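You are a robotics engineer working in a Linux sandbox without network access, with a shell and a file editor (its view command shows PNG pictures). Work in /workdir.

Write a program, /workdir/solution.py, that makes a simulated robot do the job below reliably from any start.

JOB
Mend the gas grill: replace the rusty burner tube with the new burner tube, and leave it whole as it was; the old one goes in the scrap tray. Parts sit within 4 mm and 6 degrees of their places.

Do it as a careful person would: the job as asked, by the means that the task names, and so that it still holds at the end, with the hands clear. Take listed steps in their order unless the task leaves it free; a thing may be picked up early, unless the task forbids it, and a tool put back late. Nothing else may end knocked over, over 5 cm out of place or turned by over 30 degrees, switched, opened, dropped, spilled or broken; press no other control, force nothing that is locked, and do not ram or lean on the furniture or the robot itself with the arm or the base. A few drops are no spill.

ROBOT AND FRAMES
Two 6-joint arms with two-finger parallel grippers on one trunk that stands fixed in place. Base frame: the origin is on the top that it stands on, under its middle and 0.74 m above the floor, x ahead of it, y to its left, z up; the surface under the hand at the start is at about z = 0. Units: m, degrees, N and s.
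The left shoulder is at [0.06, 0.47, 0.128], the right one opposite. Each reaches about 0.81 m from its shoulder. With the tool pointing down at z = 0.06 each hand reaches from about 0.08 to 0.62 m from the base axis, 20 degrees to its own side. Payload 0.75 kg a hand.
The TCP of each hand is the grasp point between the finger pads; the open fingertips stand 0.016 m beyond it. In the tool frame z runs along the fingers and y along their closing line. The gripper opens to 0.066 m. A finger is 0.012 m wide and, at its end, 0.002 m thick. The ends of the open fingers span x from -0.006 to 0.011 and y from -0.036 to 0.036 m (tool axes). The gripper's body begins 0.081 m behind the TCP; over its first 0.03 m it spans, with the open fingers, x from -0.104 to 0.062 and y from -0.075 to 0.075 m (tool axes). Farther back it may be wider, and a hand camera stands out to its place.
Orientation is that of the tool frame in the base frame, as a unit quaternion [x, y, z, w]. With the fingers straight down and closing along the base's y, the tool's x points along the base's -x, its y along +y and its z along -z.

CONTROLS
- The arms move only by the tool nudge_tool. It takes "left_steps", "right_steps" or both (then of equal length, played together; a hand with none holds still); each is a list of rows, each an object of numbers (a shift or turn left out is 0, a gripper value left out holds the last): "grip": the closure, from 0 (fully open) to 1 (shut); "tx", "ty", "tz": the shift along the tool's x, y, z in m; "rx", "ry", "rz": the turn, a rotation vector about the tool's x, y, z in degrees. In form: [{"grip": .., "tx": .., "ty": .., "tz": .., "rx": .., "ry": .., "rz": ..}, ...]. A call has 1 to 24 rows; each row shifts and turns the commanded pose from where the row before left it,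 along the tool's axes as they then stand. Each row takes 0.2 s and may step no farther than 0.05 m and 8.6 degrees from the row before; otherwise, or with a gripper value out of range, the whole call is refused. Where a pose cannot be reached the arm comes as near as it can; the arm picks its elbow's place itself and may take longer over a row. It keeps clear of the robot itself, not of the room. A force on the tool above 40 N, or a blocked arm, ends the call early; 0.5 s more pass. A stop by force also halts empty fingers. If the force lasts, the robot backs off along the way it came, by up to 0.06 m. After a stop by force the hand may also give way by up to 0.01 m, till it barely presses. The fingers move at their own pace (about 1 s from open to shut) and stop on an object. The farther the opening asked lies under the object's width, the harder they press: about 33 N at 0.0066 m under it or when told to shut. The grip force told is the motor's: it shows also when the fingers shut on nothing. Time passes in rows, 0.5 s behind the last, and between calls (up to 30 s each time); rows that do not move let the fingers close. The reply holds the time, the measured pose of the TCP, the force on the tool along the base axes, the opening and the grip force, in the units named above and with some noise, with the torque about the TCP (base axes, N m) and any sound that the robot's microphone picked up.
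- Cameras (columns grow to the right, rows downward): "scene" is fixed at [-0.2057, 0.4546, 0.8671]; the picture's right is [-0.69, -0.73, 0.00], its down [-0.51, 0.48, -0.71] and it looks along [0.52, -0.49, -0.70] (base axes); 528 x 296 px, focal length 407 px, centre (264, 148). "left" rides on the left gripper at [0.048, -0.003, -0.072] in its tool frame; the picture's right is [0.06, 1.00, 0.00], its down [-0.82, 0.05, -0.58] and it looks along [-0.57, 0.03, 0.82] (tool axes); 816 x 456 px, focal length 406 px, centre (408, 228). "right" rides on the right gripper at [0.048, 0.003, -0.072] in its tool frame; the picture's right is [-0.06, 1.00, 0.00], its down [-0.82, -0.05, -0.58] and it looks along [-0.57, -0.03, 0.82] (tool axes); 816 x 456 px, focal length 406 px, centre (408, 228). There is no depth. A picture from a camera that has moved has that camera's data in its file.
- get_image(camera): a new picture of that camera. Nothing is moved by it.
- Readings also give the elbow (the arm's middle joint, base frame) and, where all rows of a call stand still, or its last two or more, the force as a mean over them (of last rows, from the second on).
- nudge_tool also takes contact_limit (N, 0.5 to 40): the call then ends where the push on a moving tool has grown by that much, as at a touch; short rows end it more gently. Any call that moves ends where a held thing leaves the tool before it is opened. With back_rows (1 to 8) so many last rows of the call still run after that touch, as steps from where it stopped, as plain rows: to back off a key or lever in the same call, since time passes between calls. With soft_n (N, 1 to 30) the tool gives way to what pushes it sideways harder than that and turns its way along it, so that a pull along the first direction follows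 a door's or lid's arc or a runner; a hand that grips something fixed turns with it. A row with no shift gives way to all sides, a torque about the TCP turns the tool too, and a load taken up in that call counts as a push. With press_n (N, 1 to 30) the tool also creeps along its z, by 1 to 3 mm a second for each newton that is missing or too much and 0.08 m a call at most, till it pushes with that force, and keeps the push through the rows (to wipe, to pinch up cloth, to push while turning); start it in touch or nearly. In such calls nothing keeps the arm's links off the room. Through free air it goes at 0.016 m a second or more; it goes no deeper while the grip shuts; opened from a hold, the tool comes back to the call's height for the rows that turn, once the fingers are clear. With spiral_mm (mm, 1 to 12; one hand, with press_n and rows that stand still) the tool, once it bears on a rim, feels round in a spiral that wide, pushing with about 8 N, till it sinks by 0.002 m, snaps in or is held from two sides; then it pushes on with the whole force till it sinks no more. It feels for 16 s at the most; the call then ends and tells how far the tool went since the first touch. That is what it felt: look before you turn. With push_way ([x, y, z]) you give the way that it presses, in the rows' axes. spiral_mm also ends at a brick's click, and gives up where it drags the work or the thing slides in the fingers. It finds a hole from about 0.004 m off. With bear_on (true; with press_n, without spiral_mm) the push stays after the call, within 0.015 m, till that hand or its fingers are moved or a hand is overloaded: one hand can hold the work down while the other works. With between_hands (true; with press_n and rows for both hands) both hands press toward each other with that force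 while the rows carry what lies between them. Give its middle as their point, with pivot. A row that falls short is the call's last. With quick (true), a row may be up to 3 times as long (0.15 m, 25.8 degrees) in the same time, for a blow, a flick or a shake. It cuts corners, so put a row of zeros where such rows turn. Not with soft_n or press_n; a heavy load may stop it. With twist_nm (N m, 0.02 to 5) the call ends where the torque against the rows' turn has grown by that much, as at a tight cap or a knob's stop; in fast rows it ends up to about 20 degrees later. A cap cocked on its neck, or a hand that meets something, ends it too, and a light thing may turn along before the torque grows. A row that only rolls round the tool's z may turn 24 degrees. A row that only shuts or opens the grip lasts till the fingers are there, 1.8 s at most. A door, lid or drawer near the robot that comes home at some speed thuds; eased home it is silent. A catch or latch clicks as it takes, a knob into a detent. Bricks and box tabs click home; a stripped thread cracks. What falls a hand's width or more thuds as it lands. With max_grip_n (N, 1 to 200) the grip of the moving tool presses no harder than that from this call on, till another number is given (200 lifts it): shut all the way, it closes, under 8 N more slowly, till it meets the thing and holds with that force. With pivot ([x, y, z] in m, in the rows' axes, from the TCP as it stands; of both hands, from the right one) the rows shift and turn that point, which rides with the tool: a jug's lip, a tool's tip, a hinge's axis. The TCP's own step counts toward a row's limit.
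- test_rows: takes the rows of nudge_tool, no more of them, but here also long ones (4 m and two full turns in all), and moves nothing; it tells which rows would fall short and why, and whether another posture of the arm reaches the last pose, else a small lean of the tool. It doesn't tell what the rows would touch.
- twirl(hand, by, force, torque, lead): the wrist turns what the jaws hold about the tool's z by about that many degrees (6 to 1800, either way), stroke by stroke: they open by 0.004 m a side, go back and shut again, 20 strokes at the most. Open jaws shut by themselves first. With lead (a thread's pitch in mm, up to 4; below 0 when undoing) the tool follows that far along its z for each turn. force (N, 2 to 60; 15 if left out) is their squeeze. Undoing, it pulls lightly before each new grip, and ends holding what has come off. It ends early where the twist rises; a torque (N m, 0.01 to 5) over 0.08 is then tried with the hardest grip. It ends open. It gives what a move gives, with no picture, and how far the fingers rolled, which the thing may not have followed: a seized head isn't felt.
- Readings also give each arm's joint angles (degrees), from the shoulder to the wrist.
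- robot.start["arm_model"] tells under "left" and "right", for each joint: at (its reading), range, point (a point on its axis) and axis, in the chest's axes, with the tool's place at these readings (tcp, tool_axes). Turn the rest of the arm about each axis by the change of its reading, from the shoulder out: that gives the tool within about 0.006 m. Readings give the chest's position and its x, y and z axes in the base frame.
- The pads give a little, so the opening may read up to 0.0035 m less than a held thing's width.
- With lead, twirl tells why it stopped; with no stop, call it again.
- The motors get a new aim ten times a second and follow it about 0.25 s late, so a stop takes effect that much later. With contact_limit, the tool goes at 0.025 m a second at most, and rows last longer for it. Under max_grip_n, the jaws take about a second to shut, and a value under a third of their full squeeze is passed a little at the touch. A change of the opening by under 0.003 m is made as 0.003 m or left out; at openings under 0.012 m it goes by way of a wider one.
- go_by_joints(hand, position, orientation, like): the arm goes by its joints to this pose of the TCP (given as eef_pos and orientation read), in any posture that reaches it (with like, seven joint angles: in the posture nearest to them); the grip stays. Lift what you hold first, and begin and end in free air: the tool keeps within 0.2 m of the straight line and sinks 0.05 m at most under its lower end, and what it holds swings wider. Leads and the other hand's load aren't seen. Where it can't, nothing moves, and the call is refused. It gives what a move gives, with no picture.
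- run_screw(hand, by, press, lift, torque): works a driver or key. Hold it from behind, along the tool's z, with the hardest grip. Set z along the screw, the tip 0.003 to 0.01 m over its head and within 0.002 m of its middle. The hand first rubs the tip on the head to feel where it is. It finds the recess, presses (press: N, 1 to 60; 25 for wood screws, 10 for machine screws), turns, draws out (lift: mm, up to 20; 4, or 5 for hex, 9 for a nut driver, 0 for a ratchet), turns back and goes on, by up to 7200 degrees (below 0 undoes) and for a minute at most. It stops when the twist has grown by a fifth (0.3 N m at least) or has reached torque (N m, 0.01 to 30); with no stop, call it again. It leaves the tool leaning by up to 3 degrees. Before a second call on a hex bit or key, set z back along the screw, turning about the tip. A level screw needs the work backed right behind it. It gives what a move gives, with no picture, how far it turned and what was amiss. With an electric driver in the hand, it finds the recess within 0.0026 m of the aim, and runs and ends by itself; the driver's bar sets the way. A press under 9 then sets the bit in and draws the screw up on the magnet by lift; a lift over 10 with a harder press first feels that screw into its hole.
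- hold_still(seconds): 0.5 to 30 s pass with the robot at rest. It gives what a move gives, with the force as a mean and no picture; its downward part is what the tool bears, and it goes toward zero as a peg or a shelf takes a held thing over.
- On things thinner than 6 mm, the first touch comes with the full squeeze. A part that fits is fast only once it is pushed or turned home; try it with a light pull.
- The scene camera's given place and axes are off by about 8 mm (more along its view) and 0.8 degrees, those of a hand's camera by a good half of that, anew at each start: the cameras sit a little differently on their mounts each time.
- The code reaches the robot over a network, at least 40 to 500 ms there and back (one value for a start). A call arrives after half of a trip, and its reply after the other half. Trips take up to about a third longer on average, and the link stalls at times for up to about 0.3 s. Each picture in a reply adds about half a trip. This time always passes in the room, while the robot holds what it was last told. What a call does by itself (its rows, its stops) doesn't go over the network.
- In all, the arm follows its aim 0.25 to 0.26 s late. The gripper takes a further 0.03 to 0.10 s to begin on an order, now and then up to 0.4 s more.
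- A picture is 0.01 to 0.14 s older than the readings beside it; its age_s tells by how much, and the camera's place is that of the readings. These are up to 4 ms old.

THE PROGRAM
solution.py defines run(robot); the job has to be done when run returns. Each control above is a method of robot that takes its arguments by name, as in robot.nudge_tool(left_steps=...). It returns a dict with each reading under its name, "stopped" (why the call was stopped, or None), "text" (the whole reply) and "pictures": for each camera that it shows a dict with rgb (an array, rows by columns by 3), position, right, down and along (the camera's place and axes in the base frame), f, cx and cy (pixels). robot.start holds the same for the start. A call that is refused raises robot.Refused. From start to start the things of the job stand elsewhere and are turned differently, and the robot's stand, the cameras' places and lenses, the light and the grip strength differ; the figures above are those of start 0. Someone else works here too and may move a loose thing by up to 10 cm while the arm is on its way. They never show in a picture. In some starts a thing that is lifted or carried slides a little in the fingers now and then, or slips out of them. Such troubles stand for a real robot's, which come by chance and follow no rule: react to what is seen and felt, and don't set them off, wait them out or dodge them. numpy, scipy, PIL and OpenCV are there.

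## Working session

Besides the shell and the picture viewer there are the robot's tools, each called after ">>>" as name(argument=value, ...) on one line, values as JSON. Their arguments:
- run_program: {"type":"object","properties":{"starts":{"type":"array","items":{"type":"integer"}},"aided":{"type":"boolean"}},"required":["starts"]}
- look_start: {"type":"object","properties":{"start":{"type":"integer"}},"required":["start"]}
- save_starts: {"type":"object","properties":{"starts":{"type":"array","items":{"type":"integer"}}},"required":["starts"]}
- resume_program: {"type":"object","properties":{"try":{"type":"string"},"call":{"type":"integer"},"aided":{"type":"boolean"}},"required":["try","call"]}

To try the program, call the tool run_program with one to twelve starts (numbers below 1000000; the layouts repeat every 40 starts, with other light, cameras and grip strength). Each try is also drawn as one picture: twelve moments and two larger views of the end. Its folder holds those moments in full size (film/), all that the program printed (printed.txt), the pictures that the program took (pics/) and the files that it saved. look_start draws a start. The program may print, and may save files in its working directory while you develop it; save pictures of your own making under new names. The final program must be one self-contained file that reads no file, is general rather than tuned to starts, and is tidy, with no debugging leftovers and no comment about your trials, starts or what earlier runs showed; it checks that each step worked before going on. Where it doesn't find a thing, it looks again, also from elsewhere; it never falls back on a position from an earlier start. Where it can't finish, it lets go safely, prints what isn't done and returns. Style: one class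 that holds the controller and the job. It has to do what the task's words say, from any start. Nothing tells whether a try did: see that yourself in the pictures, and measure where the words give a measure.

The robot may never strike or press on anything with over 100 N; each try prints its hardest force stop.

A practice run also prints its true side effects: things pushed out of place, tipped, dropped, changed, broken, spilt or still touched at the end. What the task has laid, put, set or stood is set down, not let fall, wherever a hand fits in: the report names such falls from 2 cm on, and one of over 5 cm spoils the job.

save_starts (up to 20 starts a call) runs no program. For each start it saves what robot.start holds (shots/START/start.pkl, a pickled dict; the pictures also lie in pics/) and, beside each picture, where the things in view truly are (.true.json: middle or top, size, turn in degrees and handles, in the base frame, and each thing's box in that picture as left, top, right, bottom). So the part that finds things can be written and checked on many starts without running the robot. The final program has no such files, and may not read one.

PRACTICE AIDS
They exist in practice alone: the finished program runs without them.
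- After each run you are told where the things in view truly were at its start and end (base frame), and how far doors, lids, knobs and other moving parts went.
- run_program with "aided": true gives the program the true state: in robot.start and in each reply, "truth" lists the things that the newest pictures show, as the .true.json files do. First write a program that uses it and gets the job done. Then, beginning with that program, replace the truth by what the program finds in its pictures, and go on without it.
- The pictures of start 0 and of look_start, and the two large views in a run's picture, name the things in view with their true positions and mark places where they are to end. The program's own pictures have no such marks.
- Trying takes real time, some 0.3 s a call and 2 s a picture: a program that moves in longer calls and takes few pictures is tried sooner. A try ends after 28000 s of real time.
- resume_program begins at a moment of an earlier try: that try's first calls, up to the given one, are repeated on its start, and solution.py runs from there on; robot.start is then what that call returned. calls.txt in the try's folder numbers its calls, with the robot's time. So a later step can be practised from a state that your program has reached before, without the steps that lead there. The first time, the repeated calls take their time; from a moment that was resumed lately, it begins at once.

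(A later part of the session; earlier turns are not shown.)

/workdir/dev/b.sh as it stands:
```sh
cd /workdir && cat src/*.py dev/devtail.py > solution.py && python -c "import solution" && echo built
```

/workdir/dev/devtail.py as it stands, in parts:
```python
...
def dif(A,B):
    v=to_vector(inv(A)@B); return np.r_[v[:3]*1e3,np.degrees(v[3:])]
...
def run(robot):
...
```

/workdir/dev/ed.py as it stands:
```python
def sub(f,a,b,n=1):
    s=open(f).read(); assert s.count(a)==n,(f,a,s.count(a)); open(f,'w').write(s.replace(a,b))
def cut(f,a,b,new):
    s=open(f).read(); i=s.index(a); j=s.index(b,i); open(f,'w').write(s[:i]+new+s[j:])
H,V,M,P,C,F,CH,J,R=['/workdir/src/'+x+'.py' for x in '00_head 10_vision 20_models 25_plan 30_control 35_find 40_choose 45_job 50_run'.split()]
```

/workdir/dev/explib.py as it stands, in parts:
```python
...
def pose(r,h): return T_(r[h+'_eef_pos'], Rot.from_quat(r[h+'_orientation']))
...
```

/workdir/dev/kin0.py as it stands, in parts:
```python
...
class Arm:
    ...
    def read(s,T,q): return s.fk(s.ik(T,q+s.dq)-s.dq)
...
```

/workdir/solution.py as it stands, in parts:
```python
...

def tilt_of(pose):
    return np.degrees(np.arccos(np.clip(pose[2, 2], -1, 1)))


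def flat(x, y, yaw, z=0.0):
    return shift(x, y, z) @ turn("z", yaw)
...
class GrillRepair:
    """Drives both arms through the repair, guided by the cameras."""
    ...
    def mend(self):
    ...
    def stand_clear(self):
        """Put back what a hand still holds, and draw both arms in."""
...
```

```bash
cd /workdir; cat dev/devtail.py; ls runs/032_start156; cat runs/032_start156/printed.txt | head -40
```

```text
import pickle as _pk, time as _tm, traceback as _tb, sys as _sys
np.set_printoptions(suppress=True,linewidth=220,precision=1)
LOG=[]; STATE={}; TXT=[]; NOTES=[]
def out(*a): TXT.append(' '.join(str(x) for x in a))
_fit=fit
def fit(view,model,pose,frame,sigma,reaches,start=np.zeros(6)):
    r=_fit(view,model,pose,frame,sigma,reaches,start)
    if hasattr(view,'rec'):
        k=len(model); old=view.rec['fits'].get(k)
        if old is None or r.merit>old['merit']: view.rec['fits'][k]=dict(model=model.astype(np.float32),pose=r.pose,merit=r.merit,share=r.share,hits=r.hits)
    return r
class Spy:
    def __init__(s,robot): s.r=robot; s.start=robot.start; s.Refused=robot.Refused; s.n=0; s.truth=None; s.t=0
    def __getattr__(s,name):
        def call(**kw):
            s.n+=1; r=getattr(s.r,name)(**kw)
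            if name=='get_image': s.truth=r.get('truth')
            else:
                s.t=r.get('t')
                x=[l for l in r['text'].split('\n') if not l.startswith(('t:','left_','right_','chest','left joints','right joints','stops so far'))]
                if x or r['stopped']: out('   !',s.n,name,r['stopped'],x); NOTES.append('!%d:%s'%(s.n,(r['stopped'] or x[0])[:24]))
            return r
        return call
def dif(A,B):
    v=to_vector(inv(A)@B); return np.r_[v[:3]*1e3,np.degrees(v[3:])]
def xyz(T): return '(%.3f %.3f %.3f yaw %.0f tilt %.1f)'%(*T[:3,3],yaw_of(T),tilt_of(T))
def gname(g):
    return '(%+.0f p%.0f r%.0f y%.0f)'%(np.degrees(np.arctan2(-g[1,0],-g[0,0])),np.degrees(np.arcsin(-g[2,0])),np.degrees(np.arcsin(g[2,1])),1e3*(g@shift(z=0.008))[1,3])
NAMES={'grate':'grill grate','heat shield':'heat shield','rusty tube':'rusty burner tube','new tube':'burner tube','scrap tray':'scrap tray'}
class Dev(GrillRepair):
    def say(s,*a): out(f'[{s.robot.n} v{len(LOG)-1}]',*a)
    def note(s,t): NOTES.append(f'{s.robot.n}:{t}')
    def true(s,p):
        ts=[t for t in s.robot.truth or [] if t['name']==NAMES[p.name] and 'centre' in t]
        if not ts or p.pose is None: return ''
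        c=(p.pose@[0,0,p.size[2]/2,1])[:3]; t=min(ts,key=lambda t:norm(c-t['centre']))
        return 'TRUE err %s yaw %.0f tilt %s'%((c-t['centre'])*1e3,(yaw_of(p.pose)-t['yaw']+90)%180-90,t.get('tilt'))
    def fits(s): return ' '.join('%.2f/%.0f'%(f['share'],f['hits']) for k,f in LOG[-1]['fits'].items() if k!=48)
    def picture(self,camera):
        v=super().picture(camera)
        v.rec=dict(n=self.robot.n,cam=camera,pose=v.pose,tool=None,joints=None,f=v.f,centre=v.centre,fits={},truth=self.robot.truth,op=self.reply.get(camera+'_opening',0),t=self.robot.t)
        LOG.append(v.rec); return v
    def place_view(s,v):
        super().place_view(v)
        v.rec.update(pose=v.pose,tool=v.tool,joints=v.joints)
    def survey(s,v):
        s.say('calibrated',xyz(s.grill),s.left.offset,s.right.offset)
        super().survey(v); STATE.update(bare=s.bare.copy(),grill=s.grill,tray=s.tray.pose,new=s.new.pose,arms=s.arms)
    def plan(s,p,pl,*a,**k):
        w=super().plan(p,pl,*a,**k); s.say('PLAN',p.name,pl,'->',w.place,w.arm.name,'%.1f'%w.cost,gname(w.grasp),xyz(w.goal)); return w
    def recognise(s,v,p,*a,**k):
        old=p.pose; r=super().recognise(v,p,*a,**k)
        s.say('recognise',p.name,r,s.fits(),(xyz(p.pose)+' roll %.0f'%p.roll) if r else '',dif(old,p.pose) if r and old is not None else '',s.true(p) if r else '')
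        if not r and old is not None: s.note('unseen '+p.name[:3])
        return r
    def see_in_hand(s,p,*a,**k):
        old=p.held; h=p.way.arm; v=super().see_in_hand(p,*a,**k)
        s.say(' in hand',s.fits(),'op %.4f'%s.opening(h),'slide',dif(old,p.held),'skew %.1f'%p.skew,'at',dif(s.grill@p.seat,alike(p,p.pose,s.grill@p.seat)) if over(s.grill,RIM,p.pose) else xyz(p.pose),'F',np.array(s.reply[h.name+'_ft_force']),s.true(p))
        if not p.seen: s.note('blind '+p.name[:3])
        return v
    def grill_stays(s,v,*a,**k):
        g=super().grill_stays(v,*a,**k); f=LOG[-1]['fits'].get(len(OTHER_HALF)); s.say(' grill_stays',g,s.fits(),dif(s.grill@shift(0.084,0,0.12),f['pose']@shift(0.084,0,0.12)))
        if not g: s.note('grill?')
        return g
    def search_grill(s):
        old=s.grill; super().search_grill(); s.say('search_grill',s.fits(),dif(old,s.grill),dif(old,LOG[-1]['fits'][len(OTHER_HALF)]['pose']))
    def tray_stays(s,v,*a,**k):
        g=super().tray_stays(v,*a,**k); s.say(' tray_stays',g,s.fits(),'%.2f'%share_of(yellowness(v,s.tray.pose)))
        if not g: s.note('tray?')
        return g
    def follow(s,h,poses,touching=False):
        r=super().follow(h,poses,touching)
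        if touching: R=s.grill[:3,:3].T; s.say('  touch miss(grill axes)',R@(s.tool(h)[:3,3]-poses[-1][:3,3])*1e3,np.degrees(R@Rotation.from_matrix(s.tool(h)[:3,:3]@poses[-1][:3,:3].T).as_rotvec()),'F',R@np.array(s.reply[h.name+'_ft_force']))
        return r
    def lies_at(s,p,pl,*a,**k):
        r=super().lies_at(p,pl,*a,**k); s.say('lies_at',p.name,pl,r,dif(s.grill@p.seat,alike(p,p.pose,s.grill@p.seat)) if pl==SEAT and s.in_grill(p.pose) else ''); return r
    def drag(s,p):
        s.note('drag '+p.name[:3]); super().drag(p); s.say('drag',xyz(p.pose))
    def plan_retreat(s,p):
        w=super().plan_retreat(p); s.note('retreat '+p.name[:3]); s.say('RETREAT',p.name,'%.1f'%w.cost,xyz(w.goal)); return w
    def still_there(s,p):
        r=super().still_there(p)
        if not r and p.seen: s.note('moved '+p.name[:3])
        return r
    def grip(s,p):
        r=super().grip(p); s.say('grip',r,s.fits(),'op %.4f'%s.opening(p.way.arm))
        if not r: s.note('nogrip '+p.name[:3])
        return r
    def slide_in(s,*a):
        s.say('slide_in'); n=len(LOG); r=super().slide_in(*a); s.note('slide%d'%(len(LOG)-n)); return r
    def glide(s,h,g,step=0.004,touching=False):
        r=super().glide(h,g,step,touching)
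        if step==0.002 and not touching: s.say('  step miss',s.grill[:3,:3].T@(s.tool(h)[:3,3]-g[:3,3])*1e3)
        return r
    def seat(s,p,*a,**k):
        r=super().seat(p,*a,**k); s.say('seat',r)
        if not r: s.note('noseat '+p.name[:3])
        return r
    def settle(s,h,g,*a,**k):
        n=s.robot.n; r=super().settle(h,g,*a,**k); s.say('  settle',s.robot.n-n,(s.tool(h)[:3,3]-g[:3,3])*1e3,'%.2f'%gap(s.tool(h),g)[1]); return r
def run(robot):
    x=globals().get('Exp',Dev)(Spy(robot)); t0=_tm.time()
    try: x.mend(); end='DONE'
    except Exception as e: out(_tb.format_exc()); end='FAIL '+repr(e)
    try: x.stand_clear()
    except Exception as e: out(_tb.format_exc()); end+=' FAIL2 '+repr(e)
    line=f"{end} calls {x.robot.n} views {len(LOG)} t {x.robot.t} real {_tm.time()-t0:.0f} cpu {_tm.process_time():.0f} | "+', '.join(NOTES)
    out(line); print(line[:600]); open('log.txt','w').write('\n'.join(TXT)+'\n')
    _pk.dump(LOG,open('log.pkl','wb')); _pk.dump(STATE,open('state.pkl','wb'))
calls.txt
film
film.png
log.pkl
log.txt
pics
printed.txt
solution.py
state.pkl
DONE calls 385 views 82 t 904.8 real 886 cpu 80 | !85:stopped in row 8 (left h, !254:stopped in row 13 (left , 299:blind gra, 299:slide2, 299:noseat gra, 299:retreat gra, !301:stopped in row 14 (left , !303:left hand out of reach, , 376:slide5
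```

```bash
cd /workdir; cat src/*.py > solution.py; awk 'length>110{print FILENAME": "FNR": "length}' solution.py; python -m pyflakes solution.py 2>&1 | head; python - <<'E'
import re,ast
s=open('/workdir/solution.py').read()
t=ast.parse(s)
names=set()
for n in ast.walk(t):
    if isinstance(n,(ast.FunctionDef,ast.ClassDef)): names.add(n.name)
for n in t.body:
    if isinstance(n,ast.Assign):
        for m in ast.walk(n):
            if isinstance(m,ast.Name) and isinstance(m.ctx,ast.Store): names.add(m.id)
    if isinstance(n,(ast.Import,ast.ImportFrom)):
        for a in n.names: names.add(a.asname or a.name)
print([n for n in names if len(re.findall(r'\b'+n+r'\b',s))<2])
# unused locals / args
for f in ast.walk(t):
    if isinstance(f,ast.FunctionDef):
        loads={m.id for m in ast.walk(f) if isinstance(m,ast.Name) and isinstance(m.ctx,ast.Load)}
        st={m.id for m in ast.walk(f) if isinstance(m,ast.Name) and isinstance(m.ctx,ast.Store)}|{a.arg for a in f.args.args}
        u=st-loads-{'_','self'}
        if u: print(f.name,u)
E
grep -n "truth\|open(\|print(" solution.py; grep -n -B2 -A1 "^def run\|^# -----\|^    # -----" solution.py | head -90
```

```text
python3.13: No module named pyflakes
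['tilt_of', '__init__']
scan {'score'}
1774:        print(f"Stopped: {trouble}.")
1775:        print("Not done:", ", ".join(f"{part.name} to the {place}" for part, place in job.todo))
14-
15-
16:# ---------------------------------------------------------------- geometry
17-
--
82-
83-
84:# ---------------------------------------------------------------- the arms
85-
--
132-
133-
134:# ---------------------------------------------------------------- seeing edges
135-
--
396-
397-
398:# ---------------------------------------------------------------- the things
399-
--
735-
736-
737:# ---------------------------------------------------------------- planning
738-
--
974-
975-
976:# ---------------------------------------------------------------- the controller and the job
977-
--
1010-                     (self.shield, SEAT), (self.grate, SEAT)]
1011-
1012:    # ------------------------------------------------------------ moving
1013-
--
1123-        return self.left if y > 0 else self.right
1124-
1125:    # ------------------------------------------------------------ looking
1126-
--
1159-        return place
1160-
1161:    # ------------------------------------------------------------ calibrating
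1162-
--
1240-            self.place_view(view)
1241-        return views
1242:    # ------------------------------------------------------------ finding things
1243-
--
1360-        return view
1361-
1362:    # ------------------------------------------------------------ choosing a way
1363-
--
1475-
1476-
1477:    # ------------------------------------------------------------ taking a part
1478-
--
1577-        return arrived
1578-
1579:    # ------------------------------------------------------------ putting a part down
1580-
--
1695-        raise Stuck(f"the {part.name} cannot be set down")
1696-
1697:    # ------------------------------------------------------------ the job
1698-
--
1767-        for arm in self.arms:
1768-            self.fold(arm)
1769:def run(robot):
1770-    job = GrillRepair(robot)
```

```bash
cd /workdir; python - <<'E'
exec(open('/workdir/dev/ed.py').read())
sub(H,'''def tilt_of(pose):
    return np.degrees(np.arccos(np.clip(pose[2, 2], -1, 1)))


''','')
s=open('dev/devtail.py').read()
s=s.replace("def dif(A,B):","def tilt_of(pose): return np.degrees(np.arccos(np.clip(pose[2, 2], -1, 1)))\ndef dif(A,B):",1)
open('dev/devtail.py','w').write(s)
s=open(C).read(); open(C,'w').write(s.rstrip('\n')+'\n\n')
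s=open(CH).read(); open(CH,'w').write(s.rstrip('\n')+'\n\n')
s=open(J).read(); open(J,'w').write(s.strip('\n')+'\n\n\n')
open(R,'w').write('''def run(robot):
    job = GrillRepair(robot)
    try:
        job.mend()
    except (Stuck, robot.Refused, np.linalg.LinAlgError) as trouble:
        print(f"Stopped: {trouble}.")
        print("Not done:", ", ".join(f"{part.name} to the {place}" for part, place in job.todo))
    with suppress(robot.Refused):
        job.stand_clear()
''')
E
cat src/*.py > solution.py; python -c "import solution"; grep -n -B3 -A2 "^def run\|^    # -----" solution.py | tail -75; grep -c "" solution.py
```

```text
1005-        self.todo = [(self.grate, TABLE), (self.shield, TABLE), (self.old, TRAY), (self.new, SEAT),
1006-                     (self.shield, SEAT), (self.grate, SEAT)]
1007-
1008:    # ------------------------------------------------------------ moving
1009-
1010-    def joints(self, arm):
--
1118-    def nearer_arm(self, y):
1119-        return self.left if y > 0 else self.right
1120-
1121:    # ------------------------------------------------------------ looking
1122-
1123-    def picture(self, camera):
--
1154-            place = within_reach(arm, shift(*place[:3, 3]) @ pointing_down(facing, pitch))
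1155-        return place
1156-
1157:    # ------------------------------------------------------------ calibrating
1158-
1159-    def find_own_fingers(self, arm):
--
1236-            self.place_view(view)
1237-        return views
1238-
1239:    # ------------------------------------------------------------ finding things
1240-
1241-    def survey(self, views):
--
1356-            hide(view, apply(part.pose, solid))
1357-        return view
1358-
1359:    # ------------------------------------------------------------ choosing a way
1360-
1361-    def boxes(self, *leave_out, fittings=True):
--
1470-        part.shunned[part.way.arm.name] += [2.0 * (gap(grasp, part.way.grasp)[1] < 10)
1471-                                            for grasp in part.grasps]
1472-
1473:    # ------------------------------------------------------------ taking a part
1474-
1475-    @staticmethod
--
1572-        self.check_hold(part)
1573-        return arrived
1574-
1575:    # ------------------------------------------------------------ putting a part down
1576-
1577-    def drag(self, part):
--
1690-            part.way = self.plan_retreat(part)
1691-        raise Stuck(f"the {part.name} cannot be set down")
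1692-
1693:    # ------------------------------------------------------------ the job
1694-
1695-    def lies_at(self, part, place):
--
1764-            self.fold(arm)
1765-
1766-
1767:def run(robot):
1768-    job = GrillRepair(robot)
1769-    try:
1775
```

>>> run_program(starts=[161,162,163,164,165,166,167,168,169,170,171,172], aided=false)

```text
start 161: the program ran to its end; ended at 1097 s after 494 calls; force stops 0; side effects: none; picture: runs/033_start161/film.png
truly, at the start (base frame, m): gas grill middle [0.228, 0.184, 0.064], turned -82.0 degrees; burner tube middle [0.238, 0.27, 0.058], turned -82.0 degrees; heat shield middle [0.234, 0.269, 0.088], turned -82.0 degrees; grill grate middle [0.234, 0.269, 0.116], turned -82.0 degrees; burner tube middle [0.193, -0.117, 0.013], turned -96.0 degrees; heat shield middle [0.258, 0.103, 0.088], turned -82.0 degrees; grill grate middle [0.258, 0.103, 0.116], turned -82.0 degrees; rusty burner tube middle [0.262, 0.104, 0.058], turned -82.0 degrees; scrap tray top [0.3, -0.285, 0.004], turned -90.0 degrees; scrap tray middle [0.3, -0.285, 0.014], turned -90.0 degrees
truly, at the end (base frame, m): gas grill middle [0.228, 0.184, 0.064], turned -82.0 degrees; burner tube middle [0.238, 0.27, 0.058], turned -82.0 degrees; heat shield middle [0.234, 0.269, 0.088], turned -82.0 degrees; grill grate middle [0.234, 0.269, 0.116], turned -82.0 degrees; burner tube middle [0.262, 0.103, 0.058], turned -82.0 degrees; heat shield middle [0.259, 0.103, 0.088], turned -82.0 degrees; grill grate middle [0.26, 0.103, 0.116], turned -81.0 degrees; rusty burner tube middle [0.299, -0.284, 0.017], turned -90.0 degrees; scrap tray top [0.3, -0.285, 0.004], turned -90.0 degrees; scrap tray middle [0.3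, -0.285, 0.014], turned -90.0 degrees; leaflet middle [0.615, -0.297, 0.133], turned -100.0 degrees

start 162: the program ran to its end; ended at 702 s after 354 calls; force stops 0; side effects: none; picture: runs/033_start162/film.png
truly, at the start (base frame, m): gas grill middle [0.356, 0.182, 0.064], turned -85.0 degrees; burner tube middle [0.371, 0.267, 0.058], turned -85.0 degrees; heat shield middle [0.367, 0.267, 0.088], turned -85.0 degrees; grill grate middle [0.367, 0.267, 0.116], turned -85.0 degrees; burner tube middle [0.305, -0.112, 0.013], turned -76.0 degrees; heat shield middle [0.38, 0.1, 0.088], turned -85.0 degrees; grill grate middle [0.38, 0.1, 0.116], turned -85.0 degrees; rusty burner tube middle [0.384, 0.1, 0.058], turned -85.0 degrees; scrap tray top [0.35, -0.285, 0.004], turned -90.0 degrees; scrap tray middle [0.35, -0.285, 0.014], turned -90.0 degrees
truly, at the end (base frame, m): gas grill middle [0.356, 0.182, 0.064], turned -85.0 degrees; heat shield middle [0.367, 0.267, 0.088], turned -85.0 degrees; grill grate middle [0.367, 0.267, 0.116], turned -85.0 degrees; burner tube middle [0.384, 0.1, 0.058], turned -85.0 degrees; heat shield middle [0.381, 0.1, 0.088], turned -85.0 degrees; grill grate middle [0.38, 0.101, 0.116], turned -85.0 degrees; rusty burner tube middle [0.348, -0.282, 0.017], turned -90.0 degrees; scrap tray top [0.35, -0.285, 0.004], turned -90.0 degrees; scrap tray middle [0.35, -0.285, 0.014], turned -90.0 degrees

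start 163: the program ran to its end; ended at 856 s after 395 calls; force stops 0; side effects: none; picture: runs/033_start163/film.png
truly, at the start (base frame, m): gas grill middle [0.227, 0.067, 0.064], turned -89.0 degrees; burner tube middle [0.248, 0.151, 0.058], turned -89.0 degrees; heat shield middle [0.244, 0.151, 0.088], turned -89.0 degrees; grill grate middle [0.244, 0.151, 0.116], turned -89.0 degrees; burner tube middle [0.505, -0.117, 0.013], turned 39.0 degrees; heat shield middle [0.247, -0.017, 0.088], turned -89.0 degrees; grill grate middle [0.247, -0.017, 0.116], turned -89.0 degrees; rusty burner tube middle [0.251, -0.017, 0.058], turned -89.0 degrees; scrap tray top [0.351, -0.357, 0.004], turned 99.0 degrees; scrap tray middle [0.351, -0.357, 0.014], turned 99.0 degrees
truly, at the end (base frame, m): gas grill middle [0.227, 0.067, 0.064], turned -89.0 degrees; burner tube middle [0.248, 0.151, 0.058], turned -89.0 degrees; heat shield middle [0.244, 0.151, 0.088], turned -89.0 degrees; grill grate middle [0.244, 0.149, 0.116], turned -89.0 degrees; burner tube middle [0.251, -0.016, 0.058], turned -89.0 degrees; heat shield middle [0.244, -0.016, 0.088], turned -89.0 degrees; grill grate middle [0.246, -0.018, 0.116], turned -89.0 degrees; rusty burner tube middle [0.351, -0.359, 0.017], turned -80.0 degrees; scrap tray top [0.351, -0.357, 0.004], turned 99.0 degrees; scrap tray middle [0.351, -0.357, 0.014], turned 99.0 degrees; leaflet middle [0.629, -0.46, 0.133], turned -90.0 degrees

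start 164: the program ran to its end; ended at 597 s after 305 calls; force stops 0; side effects: none; picture: runs/033_start164/film.png
truly, at the start (base frame, m): gas grill middle [0.382, 0.055, 0.064], turned -67.0 degrees; burner tube middle [0.37, 0.141, 0.058], turned -67.0 degrees; heat shield middle [0.366, 0.139, 0.088], turned -67.0 degrees; grill grate middle [0.366, 0.139, 0.116], turned -67.0 degrees; burner tube middle [0.409, -0.239, 0.013], turned 80.0 degrees; heat shield middle [0.432, -0.015, 0.088], turned -67.0 degrees; grill grate middle [0.432, -0.015, 0.116], turned -67.0 degrees; rusty burner tube middle [0.436, -0.014, 0.058], turned -67.0 degrees; scrap tray top [0.35, -0.435, 0.004], turned -90.0 degrees; scrap tray middle [0.35, -0.435, 0.014], turned -90.0 degrees
truly, at the end (base frame, m): gas grill middle [0.382, 0.055, 0.064], turned -67.0 degrees; burner tube middle [0.37, 0.141, 0.058], turned -67.0 degrees; heat shield middle [0.366, 0.139, 0.088], turned -67.0 degrees; grill grate middle [0.366, 0.139, 0.116], turned -67.0 degrees; burner tube middle [0.435, -0.013, 0.058], turned -67.0 degrees; heat shield middle [0.432, -0.014, 0.088], turned -67.0 degrees; grill grate middle [0.43, -0.016, 0.116], turned -67.0 degrees; rusty burner tube middle [0.352, -0.435, 0.017], turned -91.0 degrees; scrap tray top [0.35, -0.435, 0.004], turned -90.0 degrees; scrap tray middle [0.35, -0.435, 0.014], turned -90.0 degrees; leaflet middle [0.638, -0.428, 0.133], turned -91.0 degrees

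start 165: the program ran to its end; ended at 1173 s after 508 calls; force stops 0; side effects: none; picture: runs/033_start165/film.png
truly, at the start (base frame, m): gas grill middle [0.355, 0.163, 0.064], turned -47.0 degrees; burner tube middle [0.314, 0.24, 0.058], turned -47.0 degrees; heat shield middle [0.311, 0.237, 0.088], turned -47.0 degrees; grill grate middle [0.311, 0.237, 0.116], turned -47.0 degrees; burner tube middle [0.365, -0.171, 0.013], turned -82.0 degrees; heat shield middle [0.425, 0.114, 0.088], turned -47.0 degrees; grill grate middle [0.425, 0.114, 0.116], turned -47.0 degrees; rusty burner tube middle [0.428, 0.116, 0.058], turned -47.0 degrees; scrap tray top [0.35, -0.335, 0.004], turned -90.0 degrees; scrap tray middle [0.35, -0.335, 0.014], turned -90.0 degrees
truly, at the end (base frame, m): gas grill middle [0.355, 0.163, 0.064], turned -47.0 degrees; heat shield middle [0.311, 0.237, 0.088], turned -47.0 degrees; grill grate middle [0.311, 0.237, 0.116], turned -47.0 degrees; burner tube middle [0.427, 0.117, 0.058], turned -47.0 degrees; heat shield middle [0.424, 0.115, 0.088], turned -47.0 degrees; grill grate middle [0.427, 0.114, 0.116], turned -47.0 degrees; rusty burner tube middle [0.346, -0.33, 0.016], turned -90.0 degrees; scrap tray top [0.35, -0.335, 0.004], turned -90.0 degrees; scrap tray middle [0.35, -0.335, 0.014], turned -90.0 degrees; leaflet middle [0.659, -0.414, 0.133], turned -84.0 degrees

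start 166: the program ran to its end; ended at 644 s after 297 calls; force stops 0; side effects: none; picture: runs/033_start166/film.png
truly, at the start (base frame, m): gas grill middle [0.274, 0.021, 0.064], turned -115.0 degrees; burner tube middle [0.329, 0.088, 0.058], turned -115.0 degrees; heat shield middle [0.325, 0.09, 0.088], turned -115.0 degrees; grill grate middle [0.325, 0.09, 0.116], turned -115.0 degrees; burner tube middle [0.41, -0.292, 0.013], turned 88.0 degrees; heat shield middle [0.255, -0.063, 0.088], turned -115.0 degrees; grill grate middle [0.255, -0.063, 0.116], turned -115.0 degrees; rusty burner tube middle [0.259, -0.064, 0.058], turned -115.0 degrees; scrap tray top [0.35, -0.385, 0.004], turned -90.0 degrees; scrap tray middle [0.35, -0.385, 0.014], turned -90.0 degrees; leaflet middle [0.684, -0.431, 0.133], turned -90.0 degrees
truly, at the end (base frame, m): gas grill middle [0.274, 0.021, 0.064], turned -115.0 degrees; burner tube middle [0.329, 0.088, 0.058], turned -115.0 degrees; heat shield middle [0.325, 0.09, 0.088], turned -115.0 degrees; grill grate middle [0.325, 0.09, 0.116], turned -115.0 degrees; burner tube middle [0.259, -0.064, 0.058], turned -115.0 degrees; heat shield middle [0.254, -0.063, 0.088], turned -115.0 degrees; grill grate middle [0.254, -0.061, 0.116], turned -115.0 degrees; rusty burner tube middle [0.346, -0.382, 0.017], turned -90.0 degrees; scrap tray top [0.35, -0.385, 0.004], turned -90.0 degrees; scrap tray middle [0.35, -0.385, 0.014], turned -90.0 degrees

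start 167: the program ran to its end; ended at 768 s after 395 calls; force stops 0; side effects: none; picture: runs/033_start167/film.png
truly, at the start (base frame, m): gas grill middle [0.388, 0.238, 0.064], turned -43.0 degrees; burner tube middle [0.341, 0.311, 0.058], turned -43.0 degrees; heat shield middle [0.338, 0.309, 0.088], turned -43.0 degrees; grill grate middle [0.338, 0.308, 0.116], turned -43.0 degrees; burner tube middle [0.302, -0.114, 0.013], turned 113.0 degrees; heat shield middle [0.462, 0.195, 0.088], turned -43.0 degrees; grill grate middle [0.462, 0.195, 0.116], turned -43.0 degrees; rusty burner tube middle [0.465, 0.198, 0.058], turned -43.0 degrees; scrap tray top [0.35, -0.285, 0.004], turned -90.0 degrees; scrap tray middle [0.35, -0.285, 0.014], turned -90.0 degrees
truly, at the end (base frame, m): gas grill middle [0.388, 0.238, 0.064], turned -43.0 degrees; burner tube middle [0.341, 0.311, 0.058], turned -43.0 degrees; heat shield middle [0.338, 0.308, 0.088], turned -43.0 degrees; grill grate middle [0.338, 0.308, 0.116], turned -43.0 degrees; burner tube middle [0.465, 0.197, 0.058], turned -43.0 degrees; heat shield middle [0.463, 0.194, 0.088], turned -43.0 degrees; grill grate middle [0.463, 0.196, 0.116], turned -43.0 degrees; rusty burner tube middle [0.349, -0.286, 0.017], turned 90.0 degrees; scrap tray top [0.35, -0.285, 0.004], turned -90.0 degrees; scrap tray middle [0.35, -0.285, 0.014], turned -90.0 degrees

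start 168: the program ran to its end; ended at 649 s after 313 calls; force stops 0; side effects: none; picture: runs/033_start168/film.png
truly, at the start (base frame, m): gas grill middle [0.426, 0.098, 0.064], turned -126.0 degrees; burner tube middle [0.493, 0.153, 0.058], turned -126.0 degrees; heat shield middle [0.49, 0.155, 0.088], turned -126.0 degrees; grill grate middle [0.49, 0.155, 0.116], turned -126.0 degrees; burner tube middle [0.336, -0.248, 0.013], turned 88.0 degrees; heat shield middle [0.391, 0.019, 0.088], turned -126.0 degrees; grill grate middle [0.391, 0.019, 0.116], turned -126.0 degrees; rusty burner tube middle [0.394, 0.017, 0.058], turned -126.0 degrees; scrap tray top [0.293, -0.35, 0.004], turned -93.0 degrees; scrap tray middle [0.293, -0.35, 0.014], turned -93.0 degrees; leaflet middle [0.7, -0.401, 0.133], turned -90.0 degrees
truly, at the end (base frame, m): gas grill middle [0.426, 0.098, 0.064], turned -126.0 degrees; burner tube middle [0.493, 0.153, 0.058], turned -126.0 degrees; heat shield middle [0.49, 0.155, 0.088], turned -126.0 degrees; grill grate middle [0.49, 0.155, 0.116], turned -126.0 degrees; burner tube middle [0.395, 0.017, 0.058], turned -126.0 degrees; heat shield middle [0.391, 0.018, 0.088], turned -126.0 degrees; grill grate middle [0.392, 0.017, 0.116], turned -126.0 degrees; rusty burner tube middle [0.291, -0.35, 0.017], turned -93.0 degrees; scrap tray top [0.293, -0.35, 0.004], turned -93.0 degrees; scrap tray middle [0.293, -0.35, 0.014], turned -93.0 degrees

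start 169: the program ran to its end; ended at 676 s after 315 calls; force stops 0; side effects: none; picture: runs/033_start169/film.png
truly, at the start (base frame, m): gas grill middle [0.262, 0.074, 0.064], turned -86.0 degrees; burner tube middle [0.278, 0.16, 0.058], turned -86.0 degrees; heat shield middle [0.274, 0.159, 0.088], turned -86.0 degrees; grill grate middle [0.274, 0.159, 0.116], turned -86.0 degrees; burner tube middle [0.298, -0.182, 0.013], turned -94.0 degrees; heat shield middle [0.286, -0.008, 0.088], turned -86.0 degrees; grill grate middle [0.286, -0.008, 0.116], turned -86.0 degrees; rusty burner tube middle [0.29, -0.008, 0.058], turned -86.0 degrees; scrap tray top [0.35, -0.285, 0.004], turned -90.0 degrees; scrap tray middle [0.35, -0.285, 0.014], turned -90.0 degrees; leaflet middle [0.618, -0.274, 0.133], turned -86.0 degrees
truly, at the end (base frame, m): gas grill middle [0.262, 0.074, 0.064], turned -86.0 degrees; burner tube middle [0.278, 0.16, 0.058], turned -86.0 degrees; heat shield middle [0.274, 0.159, 0.088], turned -86.0 degrees; grill grate middle [0.274, 0.159, 0.116], turned -86.0 degrees; burner tube middle [0.29, -0.007, 0.058], turned -86.0 degrees; heat shield middle [0.287, -0.009, 0.088], turned -86.0 degrees; grill grate middle [0.287, -0.01, 0.116], turned -86.0 degrees; rusty burner tube middle [0.349, -0.285, 0.017], turned -90.0 degrees; scrap tray top [0.35, -0.285, 0.004], turned -90.0 degrees; scrap tray middle [0.35, -0.285, 0.014], turned -90.0 degrees; leaflet middle [0.618, -0.274, 0.133], turned -86.0 degrees

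start 170: the program ran to its end; ended at 710 s after 302 calls; force stops 0; side effects: none; picture: runs/033_start170/film.png
truly, at the start (base frame, m): gas grill middle [0.386, 0.194, 0.064], turned -130.0 degrees; burner tube middle [0.457, 0.244, 0.058], turned -130.0 degrees; heat shield middle [0.454, 0.247, 0.088], turned -130.0 degrees; grill grate middle [0.454, 0.247, 0.116], turned -130.0 degrees; burner tube middle [0.275, -0.138, 0.013], turned 69.0 degrees; heat shield middle [0.347, 0.117, 0.088], turned -130.0 degrees; grill grate middle [0.347, 0.117, 0.116], turned -130.0 degrees; rusty burner tube middle [0.35, 0.115, 0.058], turned -130.0 degrees; scrap tray middle [0.25, -0.285, 0.014], turned -90.0 degrees; leaflet middle [0.563, -0.327, 0.133], turned -96.0 degrees
truly, at the end (base frame, m): gas grill middle [0.386, 0.194, 0.064], turned -130.0 degrees; heat shield middle [0.454, 0.247, 0.088], turned -130.0 degrees; grill grate middle [0.454, 0.247, 0.116], turned -130.0 degrees; burner tube middle [0.351, 0.114, 0.058], turned -129.0 degrees; heat shield middle [0.144, 0.203, 0.012], turned 5.0 degrees; grill grate middle [0.436, 0.558, 0.009], turned 90.0 degrees; rusty burner tube middle [0.247, -0.283, 0.017], turned 91.0 degrees; scrap tray top [0.25, -0.285, 0.004], turned -90.0 degrees; scrap tray middle [0.25, -0.285, 0.014], turned -90.0 degrees; leaflet middle [0.563, -0.327, 0.133], turned -96.0 degrees
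Stopped: no arm can bring the heat shield to the seat.
Not done: heat shield to the seat, grate to the seat

start 171: the program ran to its end; ended at 728 s after 328 calls; force stops 0; side effects: none; picture: runs/033_start171/film.png
truly, at the start (base frame, m): gas grill middle [0.282, 0.124, 0.064], turned -95.0 degrees; burner tube middle [0.311, 0.205, 0.058], turned -95.0 degrees; heat shield middle [0.307, 0.206, 0.088], turned -95.0 degrees; grill grate middle [0.307, 0.206, 0.116], turned -95.0 degrees; burner tube middle [0.219, -0.202, 0.013], turned 92.0 degrees; heat shield middle [0.293, 0.038, 0.088], turned -95.0 degrees; grill grate middle [0.293, 0.038, 0.116], turned -95.0 degrees; rusty burner tube middle [0.297, 0.038, 0.058], turned -95.0 degrees; scrap tray top [0.35, -0.385, 0.004], turned -90.0 degrees; scrap tray middle [0.35, -0.385, 0.014], turned -90.0 degrees
truly, at the end (base frame, m): gas grill middle [0.282, 0.124, 0.064], turned -95.0 degrees; heat shield middle [0.307, 0.206, 0.088], turned -95.0 degrees; grill grate middle [0.307, 0.206, 0.116], turned -95.0 degrees; burner tube middle [0.298, 0.039, 0.058], turned -95.0 degrees; heat shield middle [0.293, 0.039, 0.088], turned -95.0 degrees; grill grate middle [0.294, 0.04, 0.116], turned -95.0 degrees; rusty burner tube middle [0.346, -0.384, 0.017], turned -90.0 degrees; scrap tray top [0.35, -0.385, 0.004], turned -90.0 degrees; scrap tray middle [0.35, -0.385, 0.014], turned -90.0 degrees; leaflet middle [0.646, -0.449, 0.133], turned -80.0 degrees

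start 172: the program ran to its end; ended at 697 s after 318 calls; force stops 0; side effects: none; picture: runs/033_start172/film.png
truly, at the start (base frame, m): gas grill middle [0.33, 0.162, 0.064], turned -119.0 degrees; burner tube middle [0.389, 0.225, 0.058], turned -119.0 degrees; heat shield middle [0.386, 0.227, 0.088], turned -119.0 degrees; grill grate middle [0.386, 0.227, 0.116], turned -119.0 degrees; burner tube middle [0.252, -0.147, 0.013], turned -89.0 degrees; heat shield middle [0.306, 0.08, 0.088], turned -119.0 degrees; grill grate middle [0.306, 0.08, 0.116], turned -119.0 degrees; rusty burner tube middle [0.309, 0.078, 0.058], turned -119.0 degrees; scrap tray top [0.35, -0.285, 0.004], turned -90.0 degrees; scrap tray middle [0.35, -0.285, 0.014], turned -90.0 degrees
truly, at the end (base frame, m): gas grill middle [0.33, 0.162, 0.064], turned -119.0 degrees; burner tube middle [0.389, 0.225, 0.058], turned -119.0 degrees; heat shield middle [0.386, 0.227, 0.088], turned -119.0 degrees; grill grate middle [0.386, 0.227, 0.116], turned -119.0 degrees; burner tube middle [0.309, 0.079, 0.058], turned -119.0 degrees; heat shield middle [0.306, 0.078, 0.088], turned -119.0 degrees; grill grate middle [0.307, 0.079, 0.116], turned -119.0 degrees; rusty burner tube middle [0.348, -0.28, 0.017], turned 90.0 degrees; scrap tray top [0.35, -0.285, 0.004], turned -90.0 degrees; scrap tray middle [0.35, -0.285, 0.014], turned -90.0 degrees; leaflet middle [0.604, -0.369, 0.133], turned -90.0 degrees
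```

View /workdir/runs/033_start170/film.png

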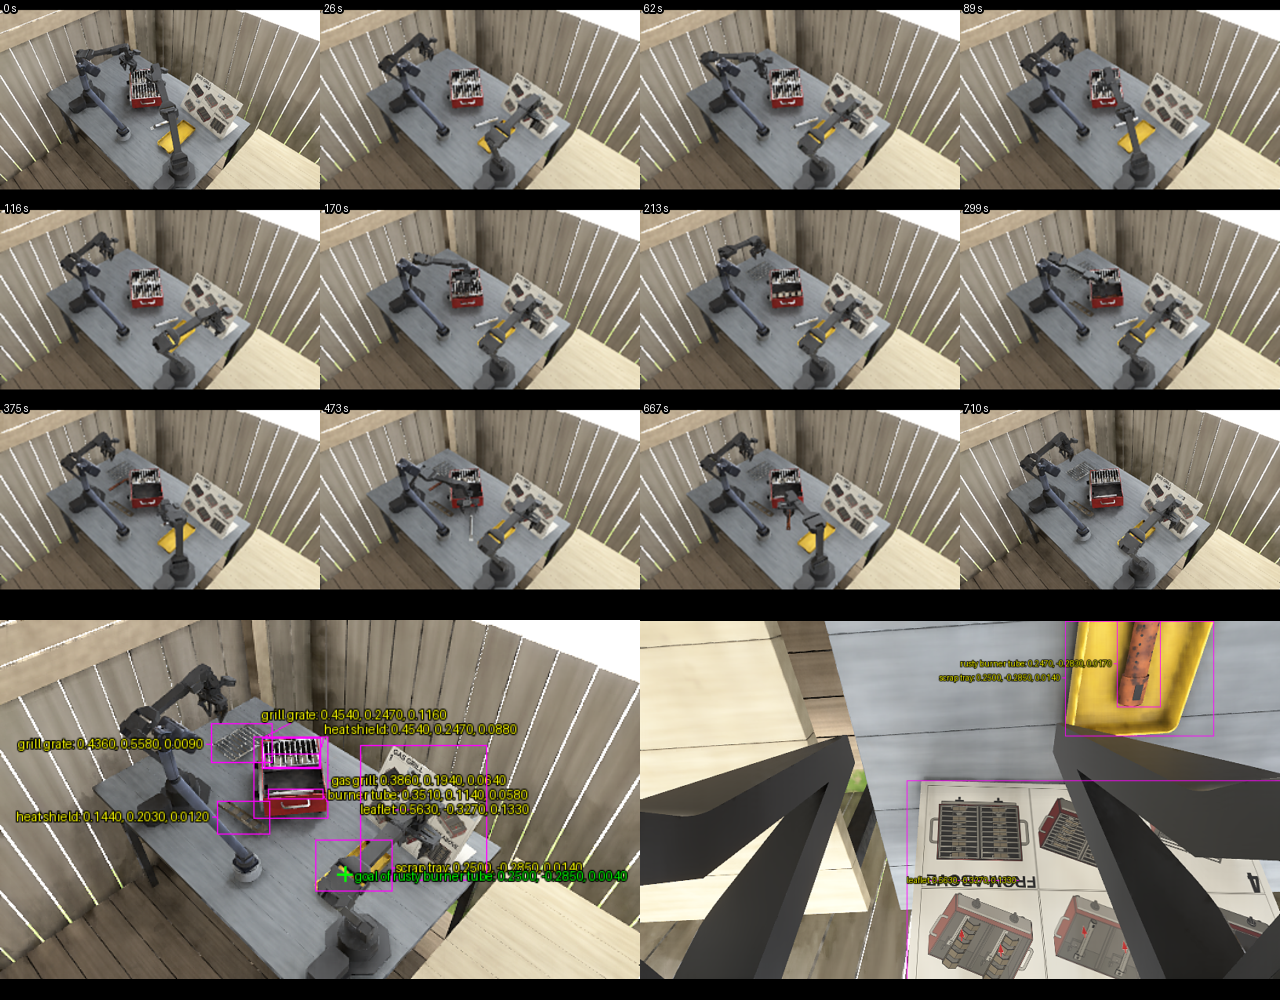

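```bash
cd /workdir; cp solution.py dev/final_033.py; ls runs/033_start170 runs/033_start170/pics | head -150 | tr '\n' ' '; tail -30 runs/033_start170/calls.txt | cut -c1-160; cat dev/p6.py | head -60
```

```text
runs/033_start170: calls.txt film film.png pics printed.txt solution.py  runs/033_start170/pics: 000_left.json 000_left.png 000_right.json 000_right.png 000_scene.json 000_scene.png 007_left.json 007_left.png 011_left.json 011_left.png 014_right.json 014_right.png 016_scene.json 016_scene.png 021_left.json 021_left.png 025_left.json 025_left.png 030_left.json 030_left.png 035_left.json 035_left.png 042_right.json 042_right.png 046_right.json 046_right.png 049_right.json 049_right.png 054_right.json 054_right.png 059_right.json 059_right.png 063_right.json 063_right.png 067_right.json 067_right.png 072_left.json 072_left.png 075_left.json 075_left.png 079_left.json 079_left.png 085_left.json 085_left.png 088_left.json 088_left.png 094_left.json 094_left.png 098_left.json 098_left.png 106_left.json 106_left.png 110_left.json 110_left.png 118_left.json 118_left.png 123_left.json 123_left.png 127_left.json 127_left.png 133_left.json 133_left.png 137_left.json 137_left.png 148_left.json 148_left.png 152_left.json 152_left.png 156_left.json 156_left.png 160_left.json 160_left.png 167_left.json 167_left.png 172_left.json 172_left.png 178_left.json 178_left.png 181_left.json 181_left.png 189_left.json 189_left.png 195_right.json 195_right.png 198_right.json 198_right.png 204_right.json 204_right.png 208_right.json 208_right.png 215_right.json 215_right.png 218_right.json 218_right.png 223_right.json 223_right.png 226_right.json 226_right.png 234_right.json 234_right.png 241_left.json 241_left.png 244_left.json 244_left.png 252_left.json 252_left.png 256_left.json 256_left.png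 261_left.json 261_left.png 265_left.json 265_left.png 269_left.json 269_left.png 276_left.json 276_left.png 280_left.json 280_left.png 284_left.json 284_left.png 289_left.json 289_left.png 292_left.json 292_left.png 300_left.json 300_left.png 303_left.json 303_left.png 310_left.json 310_left.png 317_right.json 317_right.png 320_right.json 320_right.png 325_right.json 325_right.png 330_right.json 330_right.png 334_right.json 334_right.png 337_right.json 273 648.6 s nudge_tool
274 648.9 s get_image
275 652.5 s hold_still
276 654.0 s nudge_tool
277 656.6 s nudge_tool
278 657.9 s nudge_tool
279 658.3 s get_image
280 660.0 s hold_still
281 663.5 s nudge_tool
282 666.8 s nudge_tool
283 667.1 s get_image
284 668.8 s hold_still
285 670.3 s nudge_tool
286 674.6 s nudge_tool
287 674.9 s get_image
288 676.6 s hold_still
289 681.9 s nudge_tool
290 682.3 s get_image
291 684.0 s hold_still
292 686.4 s nudge_tool
293 687.9 s nudge_tool
294 689.2 s nudge_tool
295 694.9 s nudge_tool
296 696.4 s nudge_tool
297 696.7 s get_image
298 700.1 s hold_still
299 703.8 s nudge_tool
300 704.2 s get_image
301 706.2 s hold_still
302 709.9 s nudge_tool
from p1 import *
x=setup(9); x.grate.pose=flat(0.435,0.515,0); x.shield.pose=flat(0.33,-0.43,-90); x.old.pose=flat(0.35,-0.286,-90,0.004)
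for pose in ((0.011,-0.227,-2),(0.0,-0.2,20),(0.0,-0.19,60),(0.02,-0.15,-30),(-0.01,-0.22,90)):
    x.new.pose=flat(*pose); out=[]; t0=time.time()
    for k in range(4):
        w=x.plan(x.new,SEAT); x.new.pose=w.goal; out.append(f"{w.place[:2]}:{w.arm.name[0]}{w.cost:.1f}{gname(w.grasp)}{w.goal[:2,3]}")
        if w.place==SEAT or w.cost>30: break
    print(pose,'%.0fs'%(time.time()-t0),*out)
```

```bash
cd /workdir; bash dev/b.sh; cat dev/p1.py; awk '{print $1,$2,$4}' runs/033_start170/calls.txt | sed -n '95,135p' | tr '\n' ';'
```

```text
built
from nv import *
def setup(s):
    tr=truth(s); x=GrillRepair.__new__(GrillRepair); x.grill=thing(tr,'gas grill'); x.arms=x.left,x.right=make_arm('left'),make_arm('right')
    x.grate,x.shield,x.old,x.new=x.parts=[make_grate(),make_shield(),make_tube('old',RUST),make_tube('new',STEEL)]
    for p in x.parts: p.pose=x.grill@p.seat
    x.new.pose=thing(tr,'burner tube',lambda t:t['centre'][2]<0.03)
    x.tray=make_tray(); x.tray.pose=thing(tr,'scrap tray'); x.leaf=thing(tr,'leaflet')
    if x.leaf is None: x.leaf=flat(0.9,-0.6,-90)
    x.bare=footprints([(x.leaf,(0.21,0.097,0.26))])==0
    X,Y=np.meshgrid(np.arange(321)*0.005-0.5,np.arange(321)*0.005-0.8); x.bare&=(np.abs(Y)<0.63)&(X>-0.05)
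    return x
def gname(g):
    z=g[:3,2]; return '(%+.0f p%.0f r%.0f y%.0f)'%(np.degrees(np.arctan2(-g[1,0],-g[0,0])),np.degrees(np.arcsin(-g[2,0])),np.degrees(np.arcsin(g[2,1])),1e3*(g@shift(z=0.007))[1,3])
def leafdist(x,P):
    L=apply(inv(x.leaf),P.reshape(-1,3)); sg=np.sign((inv(x.leaf)@[0,0,0,1])[1]); y=L[:,1]*sg
    front=(y-0.097+L[:,2]*0.193/0.265)*0.81
    return np.max([front,np.abs(L[:,0])-0.21,L[:,2]-0.265,-y-0.097],0).min()
def boxdist(T,size,P):
    L=apply(inv(T),P.reshape(-1,3)); return np.max([np.abs(L[:,0])-size[0],np.abs(L[:,1])-size[1],L[:,2]-size[2]],0).min()
if __name__=='__main__':
  for s in map(int,sys.argv[1:]) if sys.argv[1:] else range(40):
    x=setup(s); out=[]; t0=time.time()
    for p,pl in ((x.grate,TABLE),(x.shield,TABLE),(x.old,TRAY),(x.new,SEAT),(x.shield,SEAT),(x.grate,SEAT)):
        for k in range(3):
            w=x.plan(p,pl); h=w.arm; ls=[]; tops=[]; ds=[]
            for T in (p.pose,w.goal):
                lean=LEANS[lift_costs(h,p,T,w.grasp[None]).argmin()]; tops.append(lifted(h,p,T,lean)@w.grasp); ls.append(lean)
                ds+=[norm(wrist_of(h,T@w.grasp)),norm(wrist_of(h,tops[-1]))]
            path=np.concatenate([arc(h,*tops),[p.pose@w.grasp,w.goal@w.grasp]]); pts=np.concatenate([apply(path,gripper_points(p.spread)),apply(path@inv(w.grasp),p.outline)],1)
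            dl=leafdist(x,pts); dm=boxdist(*ROBOT_BOXES[0],pts); dg=min(boxdist(x.grill,b,pts[:-2]) for b in GRILL_BOXES)
            flag=w.cost>3.5 or dl<0.03 or dm<0.02 or dg<0.01
            out.append(f"{p.name[:3]}>{w.place[:2]}:{h.name[0]}{w.cost:.1f}"+(f"{gname(w.grasp)}{ls} d{[round(1e3*d) for d in ds]} leaf{dl*1e3:.0f} mast{dm*1e3:.0f} gr{dg*1e3:.0f}" if flag and '-v' or len(sys.argv)>1 else ''))
            p.pose=w.goal
            if w.place==pl: break
    print(s,'%.0fs'%(time.time()-t0),' '.join(o.split('(')[0] for o in out)); 
    for o in out:
        if '(' in o: print('       ',o)
    sys.stdout.flush()
95 222.1 nudge_tool;96 222.5 get_image;97 224.4 nudge_tool;98 227.1 nudge_tool;99 227.5 get_image;100 229.6 hold_still;101 231.3 nudge_tool;102 234.0 nudge_tool;103 235.4 nudge_tool;104 237.2 nudge_tool;105 237.6 get_image;106 239.2 hold_still;107 242.9 nudge_tool;108 243.3 get_image;109 244.9 hold_still;110 246.4 nudge_tool;111 247.9 nudge_tool;112 251.2 nudge_tool;113 252.7 nudge_tool;114 254.5 nudge_tool;115 257.2 nudge_tool;116 258.3 nudge_tool;117 261.2 nudge_tool;118 261.6 get_image;119 265.5 hold_still;120 269.5 nudge_tool;121 269.9 get_image;122 276.6 hold_still;123 280.0 nudge_tool;124 283.5 nudge_tool;125 283.9 get_image;126 286.8 nudge_tool;127 290.3 nudge_tool;128 290.6 get_image;129 293.1 hold_still;130 294.8 nudge_tool;131 296.3 nudge_tool;132 299.0 nudge_tool;133 300.2 nudge_tool;134 300.6 get_image;135 302.3 hold_still;
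```

>>> run_program(starts=[170], aided=true)

```text
start 170: the program ran to its end; ended at 821 s after 353 calls; force stops 0; side effects: none; picture: runs/034_start170/film.png
truly, at the start (base frame, m): gas grill middle [0.386, 0.194, 0.064], turned -130.0 degrees; burner tube middle [0.457, 0.244, 0.058], turned -130.0 degrees; heat shield middle [0.454, 0.247, 0.088], turned -130.0 degrees; grill grate middle [0.454, 0.247, 0.116], turned -130.0 degrees; burner tube middle [0.275, -0.138, 0.013], turned 69.0 degrees; heat shield middle [0.347, 0.117, 0.088], turned -130.0 degrees; grill grate middle [0.347, 0.117, 0.116], turned -130.0 degrees; rusty burner tube middle [0.35, 0.115, 0.058], turned -130.0 degrees; scrap tray middle [0.25, -0.285, 0.014], turned -90.0 degrees; leaflet middle [0.563, -0.327, 0.133], turned -96.0 degrees
truly, at the end (base frame, m): gas grill middle [0.386, 0.194, 0.064], turned -130.0 degrees; heat shield middle [0.454, 0.247, 0.088], turned -130.0 degrees; grill grate middle [0.454, 0.247, 0.116], turned -130.0 degrees; burner tube middle [0.351, 0.114, 0.058], turned -130.0 degrees; heat shield middle [0.348, 0.118, 0.088], turned -129.0 degrees; grill grate middle [0.349, 0.118, 0.116], turned -129.0 degrees; rusty burner tube middle [0.245, -0.276, 0.017], turned -90.0 degrees; scrap tray top [0.25, -0.285, 0.004], turned -90.0 degrees; scrap tray middle [0.25, -0.285, 0.014], turned -90.0 degrees; leaflet middle [0.563, -0.327, 0.133], turned -96.0 degrees
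DONE calls 353 views 81 t 821.2 real 855 cpu 76 | 167:moved rus, 344:slide2
```

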